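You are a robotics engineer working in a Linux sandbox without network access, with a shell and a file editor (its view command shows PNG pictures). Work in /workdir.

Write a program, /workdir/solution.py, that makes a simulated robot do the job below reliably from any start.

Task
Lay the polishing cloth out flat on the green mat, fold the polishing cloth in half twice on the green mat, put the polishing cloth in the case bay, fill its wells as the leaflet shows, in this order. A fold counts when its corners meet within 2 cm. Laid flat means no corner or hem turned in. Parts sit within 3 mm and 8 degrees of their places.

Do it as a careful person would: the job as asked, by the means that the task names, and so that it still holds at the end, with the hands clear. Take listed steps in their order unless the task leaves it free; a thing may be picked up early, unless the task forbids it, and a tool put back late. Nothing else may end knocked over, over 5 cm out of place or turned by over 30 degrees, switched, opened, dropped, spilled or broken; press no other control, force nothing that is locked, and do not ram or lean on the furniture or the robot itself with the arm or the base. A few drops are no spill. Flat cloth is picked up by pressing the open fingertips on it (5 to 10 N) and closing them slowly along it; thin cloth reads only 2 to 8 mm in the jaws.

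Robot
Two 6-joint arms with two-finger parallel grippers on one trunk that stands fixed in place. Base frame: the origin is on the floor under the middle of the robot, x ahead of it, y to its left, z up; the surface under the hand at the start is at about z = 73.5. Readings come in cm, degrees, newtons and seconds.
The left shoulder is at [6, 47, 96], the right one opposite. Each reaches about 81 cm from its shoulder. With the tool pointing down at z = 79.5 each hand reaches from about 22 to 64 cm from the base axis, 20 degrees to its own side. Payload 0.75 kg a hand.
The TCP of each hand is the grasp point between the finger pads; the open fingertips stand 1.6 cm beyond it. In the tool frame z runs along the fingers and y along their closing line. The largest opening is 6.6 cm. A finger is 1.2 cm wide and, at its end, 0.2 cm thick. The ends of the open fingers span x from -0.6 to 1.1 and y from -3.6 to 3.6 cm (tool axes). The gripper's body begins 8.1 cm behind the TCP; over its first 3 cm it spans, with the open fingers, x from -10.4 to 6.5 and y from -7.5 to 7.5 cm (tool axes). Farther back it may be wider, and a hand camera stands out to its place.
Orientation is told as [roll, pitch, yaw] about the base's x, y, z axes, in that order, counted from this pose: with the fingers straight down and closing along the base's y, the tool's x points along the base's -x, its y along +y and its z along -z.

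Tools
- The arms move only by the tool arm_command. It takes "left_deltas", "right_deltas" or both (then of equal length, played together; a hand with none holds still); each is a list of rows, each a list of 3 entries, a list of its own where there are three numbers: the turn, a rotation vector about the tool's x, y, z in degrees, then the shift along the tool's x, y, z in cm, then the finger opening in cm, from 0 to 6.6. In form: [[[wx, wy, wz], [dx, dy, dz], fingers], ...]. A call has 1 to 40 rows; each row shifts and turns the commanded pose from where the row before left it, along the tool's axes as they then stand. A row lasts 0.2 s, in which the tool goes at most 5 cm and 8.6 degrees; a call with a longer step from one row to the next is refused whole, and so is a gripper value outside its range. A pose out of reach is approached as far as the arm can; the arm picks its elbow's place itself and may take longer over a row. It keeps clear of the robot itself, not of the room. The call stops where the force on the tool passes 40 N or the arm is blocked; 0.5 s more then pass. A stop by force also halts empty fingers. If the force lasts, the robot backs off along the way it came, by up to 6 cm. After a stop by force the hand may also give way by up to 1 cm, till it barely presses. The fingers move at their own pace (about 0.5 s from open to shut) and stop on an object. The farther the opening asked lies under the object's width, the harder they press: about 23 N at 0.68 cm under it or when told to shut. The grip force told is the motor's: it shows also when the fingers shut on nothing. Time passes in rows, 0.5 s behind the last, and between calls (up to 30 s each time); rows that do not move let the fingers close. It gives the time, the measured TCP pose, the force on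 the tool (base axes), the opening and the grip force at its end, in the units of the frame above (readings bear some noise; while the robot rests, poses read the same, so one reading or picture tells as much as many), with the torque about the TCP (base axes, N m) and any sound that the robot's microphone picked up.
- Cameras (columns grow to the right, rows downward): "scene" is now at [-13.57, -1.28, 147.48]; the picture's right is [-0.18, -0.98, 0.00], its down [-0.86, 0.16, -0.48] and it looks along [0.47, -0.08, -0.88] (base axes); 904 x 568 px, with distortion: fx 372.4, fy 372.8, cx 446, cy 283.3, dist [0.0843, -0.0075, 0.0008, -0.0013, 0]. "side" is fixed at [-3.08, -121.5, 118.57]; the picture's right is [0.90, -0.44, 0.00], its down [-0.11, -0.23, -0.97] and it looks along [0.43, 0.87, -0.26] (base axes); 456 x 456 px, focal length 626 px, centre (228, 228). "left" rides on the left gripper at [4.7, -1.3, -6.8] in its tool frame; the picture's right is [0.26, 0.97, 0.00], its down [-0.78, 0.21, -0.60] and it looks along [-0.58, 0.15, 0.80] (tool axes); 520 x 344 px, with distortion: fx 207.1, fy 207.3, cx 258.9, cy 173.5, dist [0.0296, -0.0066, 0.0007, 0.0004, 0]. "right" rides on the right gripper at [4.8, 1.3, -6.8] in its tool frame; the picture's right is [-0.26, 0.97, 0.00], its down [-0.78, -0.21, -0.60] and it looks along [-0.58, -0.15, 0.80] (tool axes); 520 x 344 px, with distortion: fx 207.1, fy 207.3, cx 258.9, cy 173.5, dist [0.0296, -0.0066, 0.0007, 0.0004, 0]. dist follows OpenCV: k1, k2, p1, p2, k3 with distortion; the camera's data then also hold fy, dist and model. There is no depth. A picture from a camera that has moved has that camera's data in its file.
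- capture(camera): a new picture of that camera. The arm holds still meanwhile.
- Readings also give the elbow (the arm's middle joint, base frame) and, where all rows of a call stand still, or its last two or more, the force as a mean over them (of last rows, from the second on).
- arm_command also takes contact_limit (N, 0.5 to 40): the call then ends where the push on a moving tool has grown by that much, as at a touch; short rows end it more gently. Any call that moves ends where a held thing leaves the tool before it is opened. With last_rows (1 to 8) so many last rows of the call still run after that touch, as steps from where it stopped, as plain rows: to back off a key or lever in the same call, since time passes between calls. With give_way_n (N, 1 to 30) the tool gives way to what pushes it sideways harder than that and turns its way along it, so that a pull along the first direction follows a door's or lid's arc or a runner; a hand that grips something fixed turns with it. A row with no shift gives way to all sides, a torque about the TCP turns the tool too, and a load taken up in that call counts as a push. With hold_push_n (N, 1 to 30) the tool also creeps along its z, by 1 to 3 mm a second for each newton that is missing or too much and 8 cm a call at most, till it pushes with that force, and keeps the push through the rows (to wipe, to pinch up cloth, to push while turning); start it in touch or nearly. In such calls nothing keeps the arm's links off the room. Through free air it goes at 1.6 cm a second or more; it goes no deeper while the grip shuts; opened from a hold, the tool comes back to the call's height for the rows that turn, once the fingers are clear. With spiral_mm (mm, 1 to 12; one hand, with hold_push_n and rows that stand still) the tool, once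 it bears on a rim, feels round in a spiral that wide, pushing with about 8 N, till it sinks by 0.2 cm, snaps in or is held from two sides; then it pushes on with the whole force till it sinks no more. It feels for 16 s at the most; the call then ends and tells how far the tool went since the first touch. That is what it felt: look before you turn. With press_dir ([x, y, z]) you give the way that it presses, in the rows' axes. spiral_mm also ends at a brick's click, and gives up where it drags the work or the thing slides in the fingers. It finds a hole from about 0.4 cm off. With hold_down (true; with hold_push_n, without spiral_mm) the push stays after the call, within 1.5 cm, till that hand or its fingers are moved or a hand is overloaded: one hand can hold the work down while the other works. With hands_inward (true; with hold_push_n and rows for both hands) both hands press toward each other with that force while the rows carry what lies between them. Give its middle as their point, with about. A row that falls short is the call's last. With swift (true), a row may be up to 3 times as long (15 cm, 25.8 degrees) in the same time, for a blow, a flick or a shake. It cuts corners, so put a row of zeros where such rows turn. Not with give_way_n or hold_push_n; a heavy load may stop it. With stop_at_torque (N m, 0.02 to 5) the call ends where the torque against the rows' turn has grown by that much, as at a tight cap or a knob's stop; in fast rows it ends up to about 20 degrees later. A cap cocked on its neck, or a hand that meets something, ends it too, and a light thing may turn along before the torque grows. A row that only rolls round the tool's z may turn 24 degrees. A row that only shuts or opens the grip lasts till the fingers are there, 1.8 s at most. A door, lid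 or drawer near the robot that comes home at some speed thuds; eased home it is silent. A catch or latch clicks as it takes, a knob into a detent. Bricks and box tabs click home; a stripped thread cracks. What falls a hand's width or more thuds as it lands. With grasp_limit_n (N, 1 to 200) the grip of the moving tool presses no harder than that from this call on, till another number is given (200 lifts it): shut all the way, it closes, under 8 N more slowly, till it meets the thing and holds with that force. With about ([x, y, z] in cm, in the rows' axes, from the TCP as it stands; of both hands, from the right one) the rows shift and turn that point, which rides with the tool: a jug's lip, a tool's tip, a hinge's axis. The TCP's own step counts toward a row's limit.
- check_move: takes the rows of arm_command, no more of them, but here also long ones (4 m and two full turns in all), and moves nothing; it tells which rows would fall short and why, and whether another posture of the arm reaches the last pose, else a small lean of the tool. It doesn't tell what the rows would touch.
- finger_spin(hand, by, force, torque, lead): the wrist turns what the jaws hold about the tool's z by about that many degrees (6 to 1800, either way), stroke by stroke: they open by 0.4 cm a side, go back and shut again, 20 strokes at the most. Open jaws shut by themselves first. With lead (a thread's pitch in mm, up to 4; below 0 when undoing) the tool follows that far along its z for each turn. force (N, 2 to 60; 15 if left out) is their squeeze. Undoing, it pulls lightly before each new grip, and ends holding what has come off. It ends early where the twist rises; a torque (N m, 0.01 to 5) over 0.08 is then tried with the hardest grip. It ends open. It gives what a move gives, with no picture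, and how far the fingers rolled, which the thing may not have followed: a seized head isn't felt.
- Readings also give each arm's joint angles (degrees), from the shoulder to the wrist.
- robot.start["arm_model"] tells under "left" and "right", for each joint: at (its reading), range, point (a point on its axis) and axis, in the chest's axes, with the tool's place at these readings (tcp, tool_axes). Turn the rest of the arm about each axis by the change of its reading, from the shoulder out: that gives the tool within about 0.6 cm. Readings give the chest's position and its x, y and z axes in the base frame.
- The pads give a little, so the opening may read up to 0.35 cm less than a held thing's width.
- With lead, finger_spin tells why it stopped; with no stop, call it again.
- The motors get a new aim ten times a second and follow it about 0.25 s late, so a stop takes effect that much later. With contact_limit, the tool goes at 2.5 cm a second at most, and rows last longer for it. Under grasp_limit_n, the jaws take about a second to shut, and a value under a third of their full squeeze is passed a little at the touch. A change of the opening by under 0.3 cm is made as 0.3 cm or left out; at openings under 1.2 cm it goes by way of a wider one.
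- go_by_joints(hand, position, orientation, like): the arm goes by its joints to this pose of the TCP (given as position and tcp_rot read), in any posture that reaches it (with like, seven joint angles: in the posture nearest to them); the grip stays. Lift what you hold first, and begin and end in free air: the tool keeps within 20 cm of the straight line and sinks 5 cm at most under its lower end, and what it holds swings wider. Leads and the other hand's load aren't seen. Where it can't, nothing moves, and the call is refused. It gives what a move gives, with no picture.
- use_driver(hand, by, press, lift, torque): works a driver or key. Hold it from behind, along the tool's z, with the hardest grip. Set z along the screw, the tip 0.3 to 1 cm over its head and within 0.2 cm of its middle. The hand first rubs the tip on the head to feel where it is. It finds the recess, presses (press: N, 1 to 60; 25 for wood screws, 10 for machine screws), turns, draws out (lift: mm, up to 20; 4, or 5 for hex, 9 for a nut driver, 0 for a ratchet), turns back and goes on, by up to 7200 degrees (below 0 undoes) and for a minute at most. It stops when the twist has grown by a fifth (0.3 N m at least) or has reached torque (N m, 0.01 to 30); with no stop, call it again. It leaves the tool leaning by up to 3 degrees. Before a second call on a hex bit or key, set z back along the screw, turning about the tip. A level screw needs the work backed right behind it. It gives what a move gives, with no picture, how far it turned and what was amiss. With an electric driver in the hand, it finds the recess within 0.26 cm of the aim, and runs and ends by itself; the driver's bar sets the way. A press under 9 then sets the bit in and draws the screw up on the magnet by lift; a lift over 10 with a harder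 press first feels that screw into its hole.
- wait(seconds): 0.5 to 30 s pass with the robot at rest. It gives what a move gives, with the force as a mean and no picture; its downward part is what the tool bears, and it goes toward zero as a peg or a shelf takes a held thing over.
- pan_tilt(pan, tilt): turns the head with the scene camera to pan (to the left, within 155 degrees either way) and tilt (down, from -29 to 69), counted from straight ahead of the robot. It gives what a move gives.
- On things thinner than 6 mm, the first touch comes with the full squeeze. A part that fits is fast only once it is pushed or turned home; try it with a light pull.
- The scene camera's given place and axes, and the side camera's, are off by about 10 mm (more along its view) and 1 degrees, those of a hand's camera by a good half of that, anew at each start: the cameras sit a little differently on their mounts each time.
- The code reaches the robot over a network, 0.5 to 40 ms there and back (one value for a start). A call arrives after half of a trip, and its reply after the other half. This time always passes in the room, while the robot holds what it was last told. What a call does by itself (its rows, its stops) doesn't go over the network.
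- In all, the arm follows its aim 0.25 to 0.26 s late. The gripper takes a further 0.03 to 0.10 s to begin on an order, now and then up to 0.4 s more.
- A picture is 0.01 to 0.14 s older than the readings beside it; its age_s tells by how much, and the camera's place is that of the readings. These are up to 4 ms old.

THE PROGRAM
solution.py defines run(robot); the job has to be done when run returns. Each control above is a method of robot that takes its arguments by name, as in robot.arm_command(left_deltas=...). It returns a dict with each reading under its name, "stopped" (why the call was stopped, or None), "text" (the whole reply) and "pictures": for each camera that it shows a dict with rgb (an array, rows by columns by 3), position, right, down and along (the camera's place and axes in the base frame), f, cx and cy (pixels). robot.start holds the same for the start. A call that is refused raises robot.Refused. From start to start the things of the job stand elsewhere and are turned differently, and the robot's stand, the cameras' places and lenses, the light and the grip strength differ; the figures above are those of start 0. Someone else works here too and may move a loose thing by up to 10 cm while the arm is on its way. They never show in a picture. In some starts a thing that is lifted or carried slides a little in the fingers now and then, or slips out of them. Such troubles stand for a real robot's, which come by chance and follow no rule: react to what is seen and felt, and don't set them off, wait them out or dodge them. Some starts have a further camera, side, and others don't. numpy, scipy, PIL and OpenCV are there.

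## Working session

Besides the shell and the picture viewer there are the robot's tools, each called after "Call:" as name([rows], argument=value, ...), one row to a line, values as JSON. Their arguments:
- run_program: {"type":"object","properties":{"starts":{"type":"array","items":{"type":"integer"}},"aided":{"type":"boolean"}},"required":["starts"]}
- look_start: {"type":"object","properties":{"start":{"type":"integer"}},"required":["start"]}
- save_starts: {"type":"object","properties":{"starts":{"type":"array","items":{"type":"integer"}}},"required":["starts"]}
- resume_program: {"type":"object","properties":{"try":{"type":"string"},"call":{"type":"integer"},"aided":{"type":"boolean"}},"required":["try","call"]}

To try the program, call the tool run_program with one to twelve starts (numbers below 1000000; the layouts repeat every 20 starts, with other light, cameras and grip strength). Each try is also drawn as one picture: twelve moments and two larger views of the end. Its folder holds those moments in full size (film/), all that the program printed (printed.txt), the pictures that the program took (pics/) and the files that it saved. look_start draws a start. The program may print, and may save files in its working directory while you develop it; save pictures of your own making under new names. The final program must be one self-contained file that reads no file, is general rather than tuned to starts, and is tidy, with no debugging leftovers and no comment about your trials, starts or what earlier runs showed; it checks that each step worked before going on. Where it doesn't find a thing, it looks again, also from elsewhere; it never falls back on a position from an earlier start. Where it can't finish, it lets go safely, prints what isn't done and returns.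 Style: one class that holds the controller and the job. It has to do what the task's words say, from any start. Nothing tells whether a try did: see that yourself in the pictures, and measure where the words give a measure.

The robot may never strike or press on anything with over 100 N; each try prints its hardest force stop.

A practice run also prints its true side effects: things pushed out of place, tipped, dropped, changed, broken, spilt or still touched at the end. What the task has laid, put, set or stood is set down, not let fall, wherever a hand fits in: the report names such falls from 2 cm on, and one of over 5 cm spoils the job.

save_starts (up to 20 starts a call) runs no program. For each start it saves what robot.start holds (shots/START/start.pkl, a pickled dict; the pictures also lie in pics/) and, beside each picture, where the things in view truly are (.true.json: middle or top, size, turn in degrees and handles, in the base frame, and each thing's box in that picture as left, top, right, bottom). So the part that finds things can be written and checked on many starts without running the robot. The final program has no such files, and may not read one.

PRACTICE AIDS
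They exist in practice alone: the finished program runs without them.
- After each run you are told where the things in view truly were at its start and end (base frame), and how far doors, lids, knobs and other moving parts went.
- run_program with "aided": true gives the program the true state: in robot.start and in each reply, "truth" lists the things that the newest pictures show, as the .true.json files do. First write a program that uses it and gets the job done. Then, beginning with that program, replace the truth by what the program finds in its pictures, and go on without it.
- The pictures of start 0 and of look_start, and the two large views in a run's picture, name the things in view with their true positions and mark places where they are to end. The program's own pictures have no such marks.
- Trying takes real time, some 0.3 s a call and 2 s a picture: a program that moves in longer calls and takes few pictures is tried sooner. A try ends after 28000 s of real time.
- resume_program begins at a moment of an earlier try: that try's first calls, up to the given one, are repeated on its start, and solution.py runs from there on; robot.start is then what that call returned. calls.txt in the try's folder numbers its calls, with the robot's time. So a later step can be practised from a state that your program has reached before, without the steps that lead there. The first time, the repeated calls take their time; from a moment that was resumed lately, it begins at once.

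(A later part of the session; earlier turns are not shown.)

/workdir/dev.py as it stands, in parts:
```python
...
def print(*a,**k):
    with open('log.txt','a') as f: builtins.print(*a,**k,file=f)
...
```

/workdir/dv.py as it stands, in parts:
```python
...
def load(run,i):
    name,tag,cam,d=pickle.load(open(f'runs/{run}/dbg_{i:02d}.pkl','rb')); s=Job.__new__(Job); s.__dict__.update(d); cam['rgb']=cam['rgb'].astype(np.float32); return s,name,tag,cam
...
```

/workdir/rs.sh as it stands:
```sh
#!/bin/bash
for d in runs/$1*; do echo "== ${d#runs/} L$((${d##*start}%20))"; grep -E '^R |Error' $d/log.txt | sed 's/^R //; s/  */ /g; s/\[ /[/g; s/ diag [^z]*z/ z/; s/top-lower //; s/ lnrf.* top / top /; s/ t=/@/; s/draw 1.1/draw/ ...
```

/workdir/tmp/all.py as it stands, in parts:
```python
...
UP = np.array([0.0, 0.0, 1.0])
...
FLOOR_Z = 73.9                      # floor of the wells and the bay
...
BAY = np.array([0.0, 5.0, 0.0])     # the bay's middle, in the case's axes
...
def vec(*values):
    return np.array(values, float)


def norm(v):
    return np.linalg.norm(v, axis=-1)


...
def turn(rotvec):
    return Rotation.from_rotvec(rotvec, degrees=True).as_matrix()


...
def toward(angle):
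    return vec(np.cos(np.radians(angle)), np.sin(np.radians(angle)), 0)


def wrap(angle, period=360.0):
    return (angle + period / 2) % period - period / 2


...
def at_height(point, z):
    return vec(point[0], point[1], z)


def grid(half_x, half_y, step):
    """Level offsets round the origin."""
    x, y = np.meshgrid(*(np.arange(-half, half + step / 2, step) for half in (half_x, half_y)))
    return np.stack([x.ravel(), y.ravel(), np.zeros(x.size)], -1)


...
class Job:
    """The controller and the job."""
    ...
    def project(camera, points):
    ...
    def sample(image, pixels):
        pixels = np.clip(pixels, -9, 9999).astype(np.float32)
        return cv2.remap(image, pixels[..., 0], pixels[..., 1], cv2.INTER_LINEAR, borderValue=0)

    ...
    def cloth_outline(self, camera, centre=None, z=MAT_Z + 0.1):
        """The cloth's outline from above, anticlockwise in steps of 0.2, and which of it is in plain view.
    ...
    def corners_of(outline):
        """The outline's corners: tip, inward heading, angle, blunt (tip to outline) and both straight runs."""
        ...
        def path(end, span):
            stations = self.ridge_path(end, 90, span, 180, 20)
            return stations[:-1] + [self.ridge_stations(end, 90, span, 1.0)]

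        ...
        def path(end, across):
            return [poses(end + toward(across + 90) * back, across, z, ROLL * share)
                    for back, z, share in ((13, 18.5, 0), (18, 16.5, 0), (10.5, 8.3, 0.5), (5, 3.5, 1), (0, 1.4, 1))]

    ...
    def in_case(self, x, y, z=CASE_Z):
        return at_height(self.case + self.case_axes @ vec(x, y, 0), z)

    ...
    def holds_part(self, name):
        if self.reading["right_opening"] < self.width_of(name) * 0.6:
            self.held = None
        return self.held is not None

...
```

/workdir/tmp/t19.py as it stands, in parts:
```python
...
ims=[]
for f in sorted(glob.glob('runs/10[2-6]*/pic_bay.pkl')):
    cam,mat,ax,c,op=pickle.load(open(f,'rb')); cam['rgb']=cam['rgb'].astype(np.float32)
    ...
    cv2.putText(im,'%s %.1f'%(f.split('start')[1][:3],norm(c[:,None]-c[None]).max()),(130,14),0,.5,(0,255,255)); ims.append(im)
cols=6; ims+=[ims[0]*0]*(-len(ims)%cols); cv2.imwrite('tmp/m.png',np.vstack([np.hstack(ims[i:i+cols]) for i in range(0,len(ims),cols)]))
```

```bash
cd /workdir; python3 tmp/t16.py 102 103 104 105 106 | sort -t'|' -k2.7n | cut -c1-140
```

```text
-0.05 105_573 l ln1 z0.2 lag-1.7 F16 b1.10 - OP 0.18 | near 0.14 ln27 lag-1.8 F14 OP 0.00 SP -1
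0.01 105_575 l ln0 z0.2 lag-1.4 F16 b0.95 - OP 0.16 | near 0.19 ln35 lag-2.0 F18 OP 0.18 SP 3.32
-0.05 105_578 l ln4 z0.3 lag-1.5 F15 b1.10 S OP 0.20 | near 0.22 ln26 lag-1.0 F14 OP 0.00 SP -1
-0.21 105_571 l ln0 z0.2 lag-1.7 F17 b1.55 - OP 0.17 | near 0.24 ln24 lag-1.6 F15 OP 0.36 SP 2.63
-0.13 105_564 l ln8 z0.3 lag-1.7 F15 b1.25 - OP 0.22 | near 0.26 ln30 lag-1.5 F15 OP 0.00 SP -1
-0.14 105_568 l ln3 z0.2 lag-1.6 F14 b1.40 - OP 0.20 | near 0.26 ln26 lag-1.4 F17 OP 0.00 SP -1
-0.17 105_576 l ln1 z0.1 lag-1.6 F16 b1.30 S OP 0.17 | near 0.26 ln26 lag-1.2 F16 OP 0.00 SP -1
-0.19 105_572 l ln0 z0.2 lag-1.5 F15 b1.15 S OP 0.19 | near 0.30 ln27 lag-2.0 F19 OP 0.00 SP -1
-0.32 106_580 l ln1 z0.1 lag-1.5 F17 b1.65 - OP 0.24 | near 0.34 ln26 lag-1.5 F16 OP 0.35 SP 0.81
-0.11 105_562 l ln1 z0.1 lag-1.5 F15 b1.35 - OP 0.16 | near 0.36 ln27 lag-1.5 F17 OP 0.25 SP 1.39
-0.05 105_570 l ln1 z0.2 lag-1.3 F17 b1.50 - OP 0.19 | near 0.39 ln25 lag-1.6 F16 OP 0.27 SP 1.71
-0.14 106_591 l ln1 z0.2 lag-1.6 F13 b2.20 - OP 0.16 | near 0.44 ln26 lag-1.9 F15 OP 0.37 SP 3.17
-0.11 105_560 l ln2 z0.2 lag-1.7 F16 b1.60 - OP 0.23 | near 0.46 ln27 lag-1.3 F12 OP 0.23 SP 0.98
-0.12 106_582 l ln0 z0.1 lag-1.7 F18 b1.50 - OP 0.20 | near 0.46 ln27 lag-1.5 F17 OP 0.00 SP 3.13
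-0.14 106_584 l ln8 z0.3 lag-2.0 F15 b3.00 - OP 0.00 | near 0.47 ln35 lag-1.1 F15 OP 0.18 SP -1
-0.21 106_599 l ln4 z0.2 lag-1.6 F16 b1.35 - OP 0.17 | near 0.48 ln27 lag-1.0 F13 OP 0.29 SP 1.62
0.06 106_588 l ln1 z0.2 lag-1.6 F15 b1.20 - OP 0.23 | near 0.49 ln26 lag-1.4 F15 OP 0.38 SP 1.22
-0.03 102_512 l ln1 z0.2 lag-1.0 F12 b- - OP 0.59 | near 0.66 ln26 lag-1.7 F17 OP 0.30 SP 1.27
-0.01 102_500 l ln0 z0.1 lag-1.9 F18 b- - OP 0.15 | near 0.69 ln26 lag-1.3 F16 OP 0.22 SP 0.88
-0.37 103_528 l ln1 z0.2 lag-1.8 F16 b- - OP 0.82 | near 0.70 ln27 lag-1.3 F14 OP 0.17 SP 3.78
-0.16 104_546 l ln0 z0.2 lag-1.1 F16 b- - OP 0.23 | near 0.71 ln27 lag-0.7 F16 OP 0.21 SP 3.03
-0.0 103_533 l ln2 z0.3 lag-1.3 F13 b- - OP 0.01 | near 0.74 ln26 lag-1.5 F14 OP 0.22 SP -1
-0.11 106_590 l ln0 z0.2 lag-1.1 F16 b1.75 - OP 0.17 | near 0.75 ln43 lag-1.4 F14 OP 0.00 SP 1.24
-0.17 102_510 l ln0 z0.2 lag-1.5 F14 b- - OP 0.15 | near 0.76 ln27 lag-1.6 F13 OP 0.20 SP 3.26
-0.03 103_522 l ln1 z0.1 lag-1.8 F17 b- - OP 0.17 | near 0.77 ln26 lag-1.2 F13 OP 0.23 SP 1.53
-0.07 103_530 l ln0 z0.2 lag-1.4 F14 b- - OP 0.20 | near 0.80 ln28 lag-2.0 F16 OP 0.23 SP 1.5
-0.02 104_540 l ln1 z0.1 lag-1.5 F14 b- - OP 0.21 | near 0.82 ln27 lag-1.3 F15 OP 0.29 SP 1.81
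-0.02 104_553 l ln0 z0.2 lag-1.4 F14 b- - OP 0.18 | near 0.82 ln26 lag-1.9 F14 OP 0.18 SP 17.74
-0.28 103_520 l ln1 z0.2 lag-1.8 F18 b- - OP 0.16 | near 0.82 ln27 lag-1.7 F16 OP 0.26 SP 2.28
-0.08 104_552 l ln1 z0.2 lag-1.7 F15 b- - OP 0.20 | near 0.84 ln26 lag-1.9 F14 OP 0.30 SP 1.26
-0.22 104_548 l ln1 z0.2 lag-1.9 F15 b- - OP 0.20 | near 0.85 ln26 lag-0.8 F14 OP 0.31 SP 4.54
-0.11 104_550 l ln0 z0.3 lag-1.3 F13 b- - OP 0.00 | near 0.87 ln27 lag-2.0 F16 OP 0.18 SP 14.28
-0.07 102_503 l ln1 z0.2 lag-1.2 F11 b- - OP 0.27 | near 0.88 ln27 lag-1.1 F14 OP 0.19 SP 1.24
-0.08 104_547 r ln4 z0.2 lag-1.8 F16 b- - OP 0.00 | near 0.89 ln30 lag-1.6 F14 OP 0.21 SP -1
-0.17 104_544 l ln7 z0.2 lag-2.0 F18 b- - OP 0.24 | near 0.90 ln31 lag-1.2 F16 OP 0.21 SP 2.28
-0.22 104_542 l ln0 z0.1 lag-1.2 F13 b- - OP 0.15 | near 0.90 ln27 lag-1.7 F16 OP 0.25 SP 1.69
0.08 103_524 l ln6 z0.2 lag-1.7 F15 b- - OP 0.16 | near 0.91 ln30 lag-1.6 F16 OP 0.24 SP 1.66
-0.02 102_501 l ln0 z0.1 lag-1.4 F15 b- - OP 0.17 | near 0.92 ln33 lag-2.3 F16 OP 0.23 SP -1
-0.29 106_592 l ln1 z0.2 lag-1.8 F19 b1.40 - OP 0.00 | near 0.95 ln29 lag-2.2 F18 OP 0.30 SP 3.49
-0.15 103_537 l ln1 z0.1 lag-1.6 F15 b- - OP 0.26 | near 0.98 ln27 lag-1.7 F18 OP 0.18 SP 2.36
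-0.1 102_507 r ln2 z0.2 lag-1.4 F15 b- - OP 0.20 | near 0.99 ln27 lag-1.4 F13 OP 0.20 SP 5.35
0.02 102_514 l ln0 z0.1 lag-1.3 F14 b- - OP 0.16 | near 0.99 ln29 lag-1.9 F14 OP 0.22 SP 1.54
0.02 103_526 l ln1 z0.2 lag-1.4 F15 b- - OP 0.22 | near 1.00 ln27 lag-2.0 F15 OP 0.19 SP 5.05
```

```bash
cd /workdir; cat > tmp/t20.py <<'E'
import sys,glob,pickle
sys.path.insert(0,'/workdir')
from dev import *
import builtins
def layer_step(self,camera,outline,way,z,dbg=None):
    box=cv2.minAreaRect(outline[:,:2].astype(np.float32)); yaw=way+wrap(box[2]-way,90)
    edge=at_height(box[0],z)+toward(yaw)*((outline-at_height(box[0],z))@toward(yaw)).max()
    best=0; res=[]
    for slant in range(-12,13,4):
        points=edge+(grid(3.5,9,0.08).reshape(-1,89,3)-vec(2.5,0,0))@turn(UP*(yaw+slant)).T
        pixels=self.project(camera,points)
        light=np.log(self.sample(camera["rgb"],pixels)@vec(1,.5,0)+5)
        inside=np.zeros(camera["rgb"].shape[:2],np.uint8)
        cv2.fillPoly(inside,[self.project(camera,outline).round().astype(np.int32)],1)
        inside=cv2.erode((self.sample(inside.astype(np.float32),pixels)>0.99).astype(np.uint8),np.ones((11,11),np.uint8)).astype(float)
        fine,broad=(cv2.GaussianBlur(light*inside,(0,0),w,sigmaY=1)/(cv2.GaussianBlur(inside,(0,0),w,sigmaY=1)+1e-6) for w in (1,3.5))
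        step=np.abs(cv2.blur((fine-broad)*inside,(1,60)))
        res.append((100*step.max(),slant,np.unravel_index(step.argmax(),step.shape)))
        if slant==0 and dbg is not None: dbg.append(np.hstack([(fine-broad)*inside*4000+128,step*10000]))
    return max(res),box
ims=[]
for f in sorted(glob.glob('runs/1*/pic_bay.pkl')):
    cam,mat,ax,c,op=pickle.load(open(f,'rb')); cam['rgb']=cam['rgb'].astype(np.float32)
    if c is None: continue
    k=sorted(glob.glob(f.replace('pic_bay.pkl','state_*.pkl'))); 
    k=[x for x in k if pickle.load(open(x.replace('state','snap'),'rb'))[0]=='bay'][-1]
    j=Job.__new__(Job); j.__dict__.update(pickle.load(open(k,'rb'))[0]); j.reading['right_opening']=op
    o=j.cloth_outline(cam,j.in_case(*BAY[:2]),FLOOR_Z+.4)
    if o is None: builtins.print(f,'none'); continue
    r,box=layer_step(j,cam,o[0],90,FLOOR_Z+.4,ims)
    cs=[k for k in j.corners_of(o)]; t=max(o[0],key=lambda p:p@vec(1,1,0)); k=min(cs,key=lambda k:norm(k['tip']-t))
    builtins.print(f[5:17],'SP %.1f'%norm(c[:,None]-c[None]).max(),'step %.2f'%r[0],r[1],'back %.1f'%(6-r[2][1]*.08-1+1),np.round(box[1],1),'corner a%.0f b%.1f'%(k['angle'],k['blunt']),np.round(k['runs']),'plain %.2f'%o[1].mean())
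cols=8; ims=[np.clip(i,0,255).astype(np.uint8) for i in ims]; ims+=[ims[0]*0]*(-len(ims)%cols); cv2.imwrite('tmp/m.png',np.vstack([np.hstack(ims[i:i+cols]) for i in range(0,len(ims),cols)]))
E
python3 tmp/t20.py
```

```text
Traceback (most recent call last):
  File "/workdir/tmp/t20.py", line 30, in <module>
    r,box=layer_step(j,cam,o[0],90,FLOOR_Z+.4,ims)
          ~~~~~~~~~~^^^^^^^^^^^^^^^^^^^^^^^^^^^^^^
  File "/workdir/tmp/t20.py", line 10, in layer_step
    points=edge+(grid(3.5,9,0.08).reshape(-1,89,3)-vec(2.5,0,0))@turn(UP*(yaw+slant)).T
                 ~~~~~~~~~~~~~~~~~~~~~~~~^^^^^^^^^
ValueError: cannot reshape array of size 59664 into shape (89,3)
```

```bash
cd /workdir; sed -i 's/grid(3.5,9,0.08).reshape(-1,89,3)/grid(3.5,9,0.1).reshape(-1,71,3)/; s/np.ones((11,11)/np.ones((9,9)/; s/for w in (1,3.5)/for w in (0.8,2.5)/; s/(1,60)/(1,50)/; s/r\[2\]\[1\]\*.08/r[2][1]*.1/' tmp/t20.py; python3 tmp/t20.py | sort -k3n
```

```text
106_start588 SP 0.7 step 0.68 -12 back 3.6 [15.5 15.7] corner a85 b0.4 [17. 17.] plain 0.87
105_start560 SP 0.9 step 0.54 0 back 6.0 [15.6 15.3] corner a88 b0.3 [17. 14.] plain 0.79
104_start542 SP 1.0 step 0.48 -8 back 6.0 [15.6 15.8] corner a87 b0.3 [14. 15.] plain 0.85
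104_start552 SP 1.0 step 0.28 -12 back 1.9 [15.2 15.8] corner a87 b0.1 [18. 17.] plain 0.72
105_start562 SP 1.0 step 0.25 12 back 6.0 [15.8 15.4] corner a89 b0.3 [17. 16.] plain 0.83
106_start590 SP 1.0 step 0.40 -12 back 6.0 [15.1 15.6] corner a89 b0.2 [17. 17.] plain 0.89
106_start599 SP 1.1 step 0.46 8 back 6.0 [15.3 15.5] corner a88 b0.5 [ 8. 17.] plain 0.77
104_start540 SP 1.3 step 0.28 -12 back 5.2 [15.4 15.6] corner a89 b0.5 [18. 16.] plain 0.75
104_start544 SP 1.8 step 1.21 -4 back 0.9 [15.9 16.2] corner a88 b0.2 [19. 16.] plain 0.82
106_start580 SP 2.1 step 1.35 -8 back 1.2 [15.1 15.9] corner a92 b0.2 [17. 16.] plain 0.84
106_start582 SP 2.5 step 1.48 -8 back 1.1 [15.6 15.7] corner a92 b0.2 [17. 16.] plain 0.86
105_start570 SP 3.1 step 1.14 -8 back 1.2 [16.5 15.7] corner a129 b0.0 [16.  1.] plain 0.77
105_start571 SP 3.5 step 1.13 -8 back 1.6 [15.6 15.2] corner a104 b0.4 [4. 8.] plain 0.70
105_start575 SP 3.5 step 0.48 -12 back 6.0 [15.9 15.1] corner a110 b0.0 [ 5. 15.] plain 0.68
106_start592 SP 3.5 step 1.17 -8 back 1.2 [16.2 16.4] corner a126 b0.1 [ 1. 15.] plain 0.74
106_start591 SP 3.6 step 1.14 -4 back 1.7 [15.6 15.7] corner a116 b0.0 [5. 5.] plain 0.77
104_start548 SP 5.2 step 2.11 -4 back 3.3 [17.  17.3] corner a101 b0.0 [ 1. 12.] plain 0.83
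104_start546 SP 5.7 step 2.83 -12 back 3.1 [15.6 16.8] corner a86 b0.6 [ 1. 17.] plain 0.87
104_start550 SP 13.5 step 4.26 -12 back 4.7 [19.4 20.1] corner a108 b0.1 [ 4. 15.] plain 0.57
104_start553 SP 16.6 step 2.54 8 back 2.5 [18.2 21.1] corner a88 b0.3 [ 6. 17.] plain 0.67
```

View /workdir/tmp/m.png

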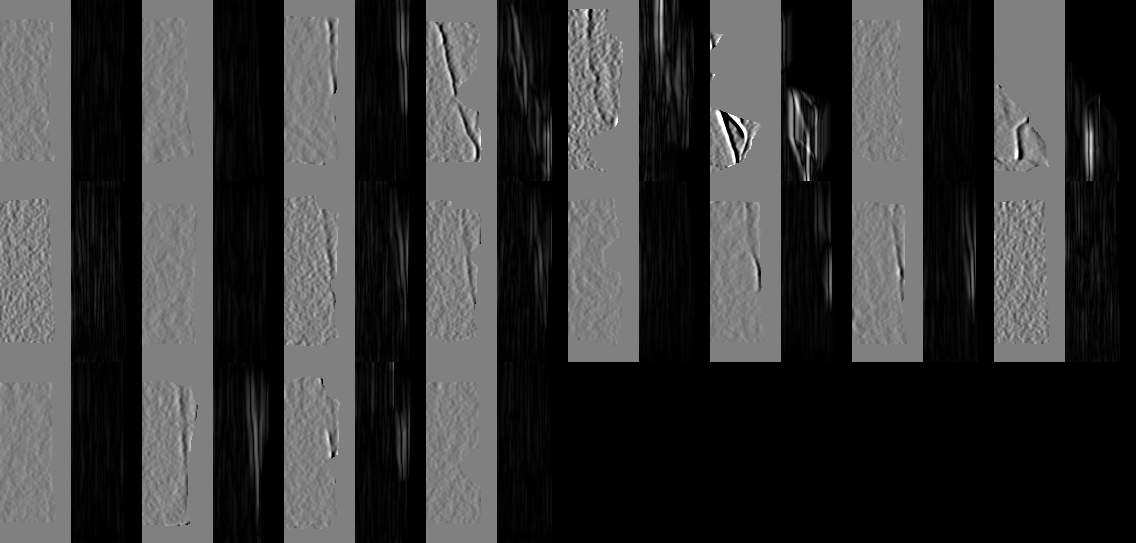

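```bash
cd /workdir; for s in 581 593 594; do echo == $s; grep -E 'flat\?|^R (pull|spread|A|B)|strokes|spread \[' runs/106_start$s/log.txt | sed 's/ t=.*//; s/array//g; s/  */ /g' | cut -c1-170; done; python3 sq.py 6 21 106_start581:2,3,4,5,6,7 106_start593:2,3,4,5,6,7 106_start594:2,3,4,5,6,7 106_start583:1,2,3,4
```

```text
== 581
[19] flat? area 275 hems [22.9 15.8 22.8 17.4] angles [ 90. 113. 82. 90.] blunt [4. 0.4 0.1 4. ] over 17.7
[39] flat? area 369 hems [32.9 19.5 31.6 19.3] angles [90. 95. 43. 90.] blunt [4. 0.2 1.1 4. ] over 1.6
R A@98/28.7
[73] flat? area 826 hems [28. 29.3 29.6 29.9] angles [ 84. 103. 82. 59.] blunt [0.5 0.7 0.7 0.1] over 7.4
R spread
[76] spread [(([-1.9, 13.2]), ([-1.9, 14.1])), (([ -1.5, -12. ]), ([ -1.5, -14.1]))]
[98] flat? area 857 hems [29. 30. 28.1 29.3] angles [ 84. 111. 89. 89.] blunt [0.4 0.4 0.4 0.2] over 7.4
R pull
[101] strokes [(([ 2.8, 13.9]), ([ 4.1, 14.2])), (([ 3. , -13.1]), ([ 3.7, -14.2]))]
[124] flat? area 873 hems [30.1 30.6 28.9 29.5] angles [79. 88. 96. 85.] blunt [0.6 0.7 0.2 0.3] over 6.9
R pull
[129] flat? area 873 hems [30.1 30.6 28.8 29.5] angles [79. 89. 97. 85.] blunt [0.6 0.6 0.2 0.3] over 6.9
R pull
[132] strokes [(([ 4. , 13.6]), ([11.5, 14. ])), (([ -8.7, -15.2]), ([ -2.4, -14.3]))]
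[149] flat? area 871 hems [30.2 30.1 28.7 29.4] angles [ 80. 88. 101. 82.] blunt [0.6 0.3 0.2 0.4] over 1.6
R B@242/28.7
== 593
[19] flat? area 237 hems [20. 15.7 18.5 17.4] angles [ 90. 112. 84. 90.] blunt [4. 0.2 0.3 4. ] over 15.8
[40] flat? area 335 hems [27.9 17.1 28.1 19.5] angles [94. 93. 90. 37.] blunt [0.3 0.3 4. 0.8] over 1.7
R A@96/27.6
[72] flat? area 785 hems [28.3 29.1 29.7 28.2] angles [83. 92. 94. 11.] blunt [0.5 0.2 0.3 1. ] over 0.9
R spread
[77] flat? area 784 hems [28.3 29.1 29.8 28.3] angles [84. 93. 95. 14.] blunt [0.5 0.3 0.3 1. ] over 0.9
R pull
[80] strokes [(([ 9.1, 11.3]), ([12.7, 12. ])), (([ 5.8, -14. ]), ([ 6.3, -16.3]))]
[97] flat? area 834 hems [29. 30.1 29.9 28.4] angles [83. 89. 95. 40.] blunt [0.6 0.3 0.3 1.1] over -1.1
R B@175/27.9
[133] flat? area 798 hems [28.6 27.7 27.5 28.4] angles [ 69. 106. 98. 81.] blunt [0.9 0. 0.1 0.3] over 2.7
R spread
[136] spread [(([ 1. , 12.4]), ([ 1. , 12.6])), (([ 1. , -13.2]), ([ 0.9, -15.6]))]
[157] flat? area 812 hems [29.7 28.3 27.7 28.9] angles [ 72. 102. 97. 90.] blunt [0.7 0.1 0.1 0.2] over 2.6
R pull
[160] strokes [(([ 6.4, 12.5]), ([11.5, 13.3])), (([ 4.9, -13.9]), ([ 9.6, -15. ]))]
[177] flat? area 854 hems [29.2 29.3 29.7 29.3] angles [85. 93. 92. 86.] blunt [0.4 0.1 0.2 0.4] over -0.6
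R pull
[180] strokes [(([10.9, 12.1]), ([12.1, 12.3])), (([ 5.1, -14.9]), ([ 5.7, -16.1]))]
== 594
[17] flat? area 232 hems [23.4 13.4 22.4 15.8] angles [90. 97. 82. 90.] blunt [4. 0.4 0.4 4. ] over 17.3
[38] flat? area 320 hems [33.9 15.8 34. 17.1] angles [90. 86. 23. 90.] blunt [4. 0.3 3.7 4. ] over 3.9
R A@90/27.1
[69] flat? area 811 hems [26.5 29.2 29.3 30. ] angles [38. 89. 98. 71.] blunt [1.6 0.3 0.1 0. ] over 2.5
R spread
[72] spread [(([ 3.7, 14.4]), ([ 3.9, 17.8])), (([ 3.3, -8.5]), ([ 3.2, -10.4]))]
[92] flat? area 860 hems [28.6 30.1 28.8 29.9] angles [ 83. 87. 102. 77.] blunt [0.3 0.3 0.2 0.7] over 1.6
R pull
[95] strokes [(([ 8.9, 16.4]), ([ 9.6, 16.6])), (([ 5.1, -10. ]), ([ 6.2, -11.8]))]
[124] flat? area 862 hems [27.8 30. 28.9 30.4] angles [106. 90. 102. 70.] blunt [0.1 0.3 0.2 0.7] over 1.4
R B@203/28.4
[166] flat? area 855 hems [29.1 30.1 28.4 27.8] angles [101. 90. 119. 82.] blunt [0.4 0.1 0.1 0.6] over 3.3
R pull
[169] strokes [(([ 7.1, 14.4]), ([11.5, 16.2])), (([ 1.3, -12.2]), ([ 6.6, -12.2]))]
[187] flat? area 869 hems [29. 28.9 29.7 30.3] angles [73. 93. 87. 87.] blunt [0.9 0.2 0.4 0.5] over -1.0
R spread
[189] flat? area 869 hems [29.1 28.7 29.7 30.3] angles [74. 93. 87. 87.] blunt [0.9 0.2 0.4 0.5] over -1.0
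R pull
[192] strokes [(([11.3, 16.5]), ([12.2, 16.1])), (([ 5.4, -11.1]), ([ 5.8, -12.3]))]
```

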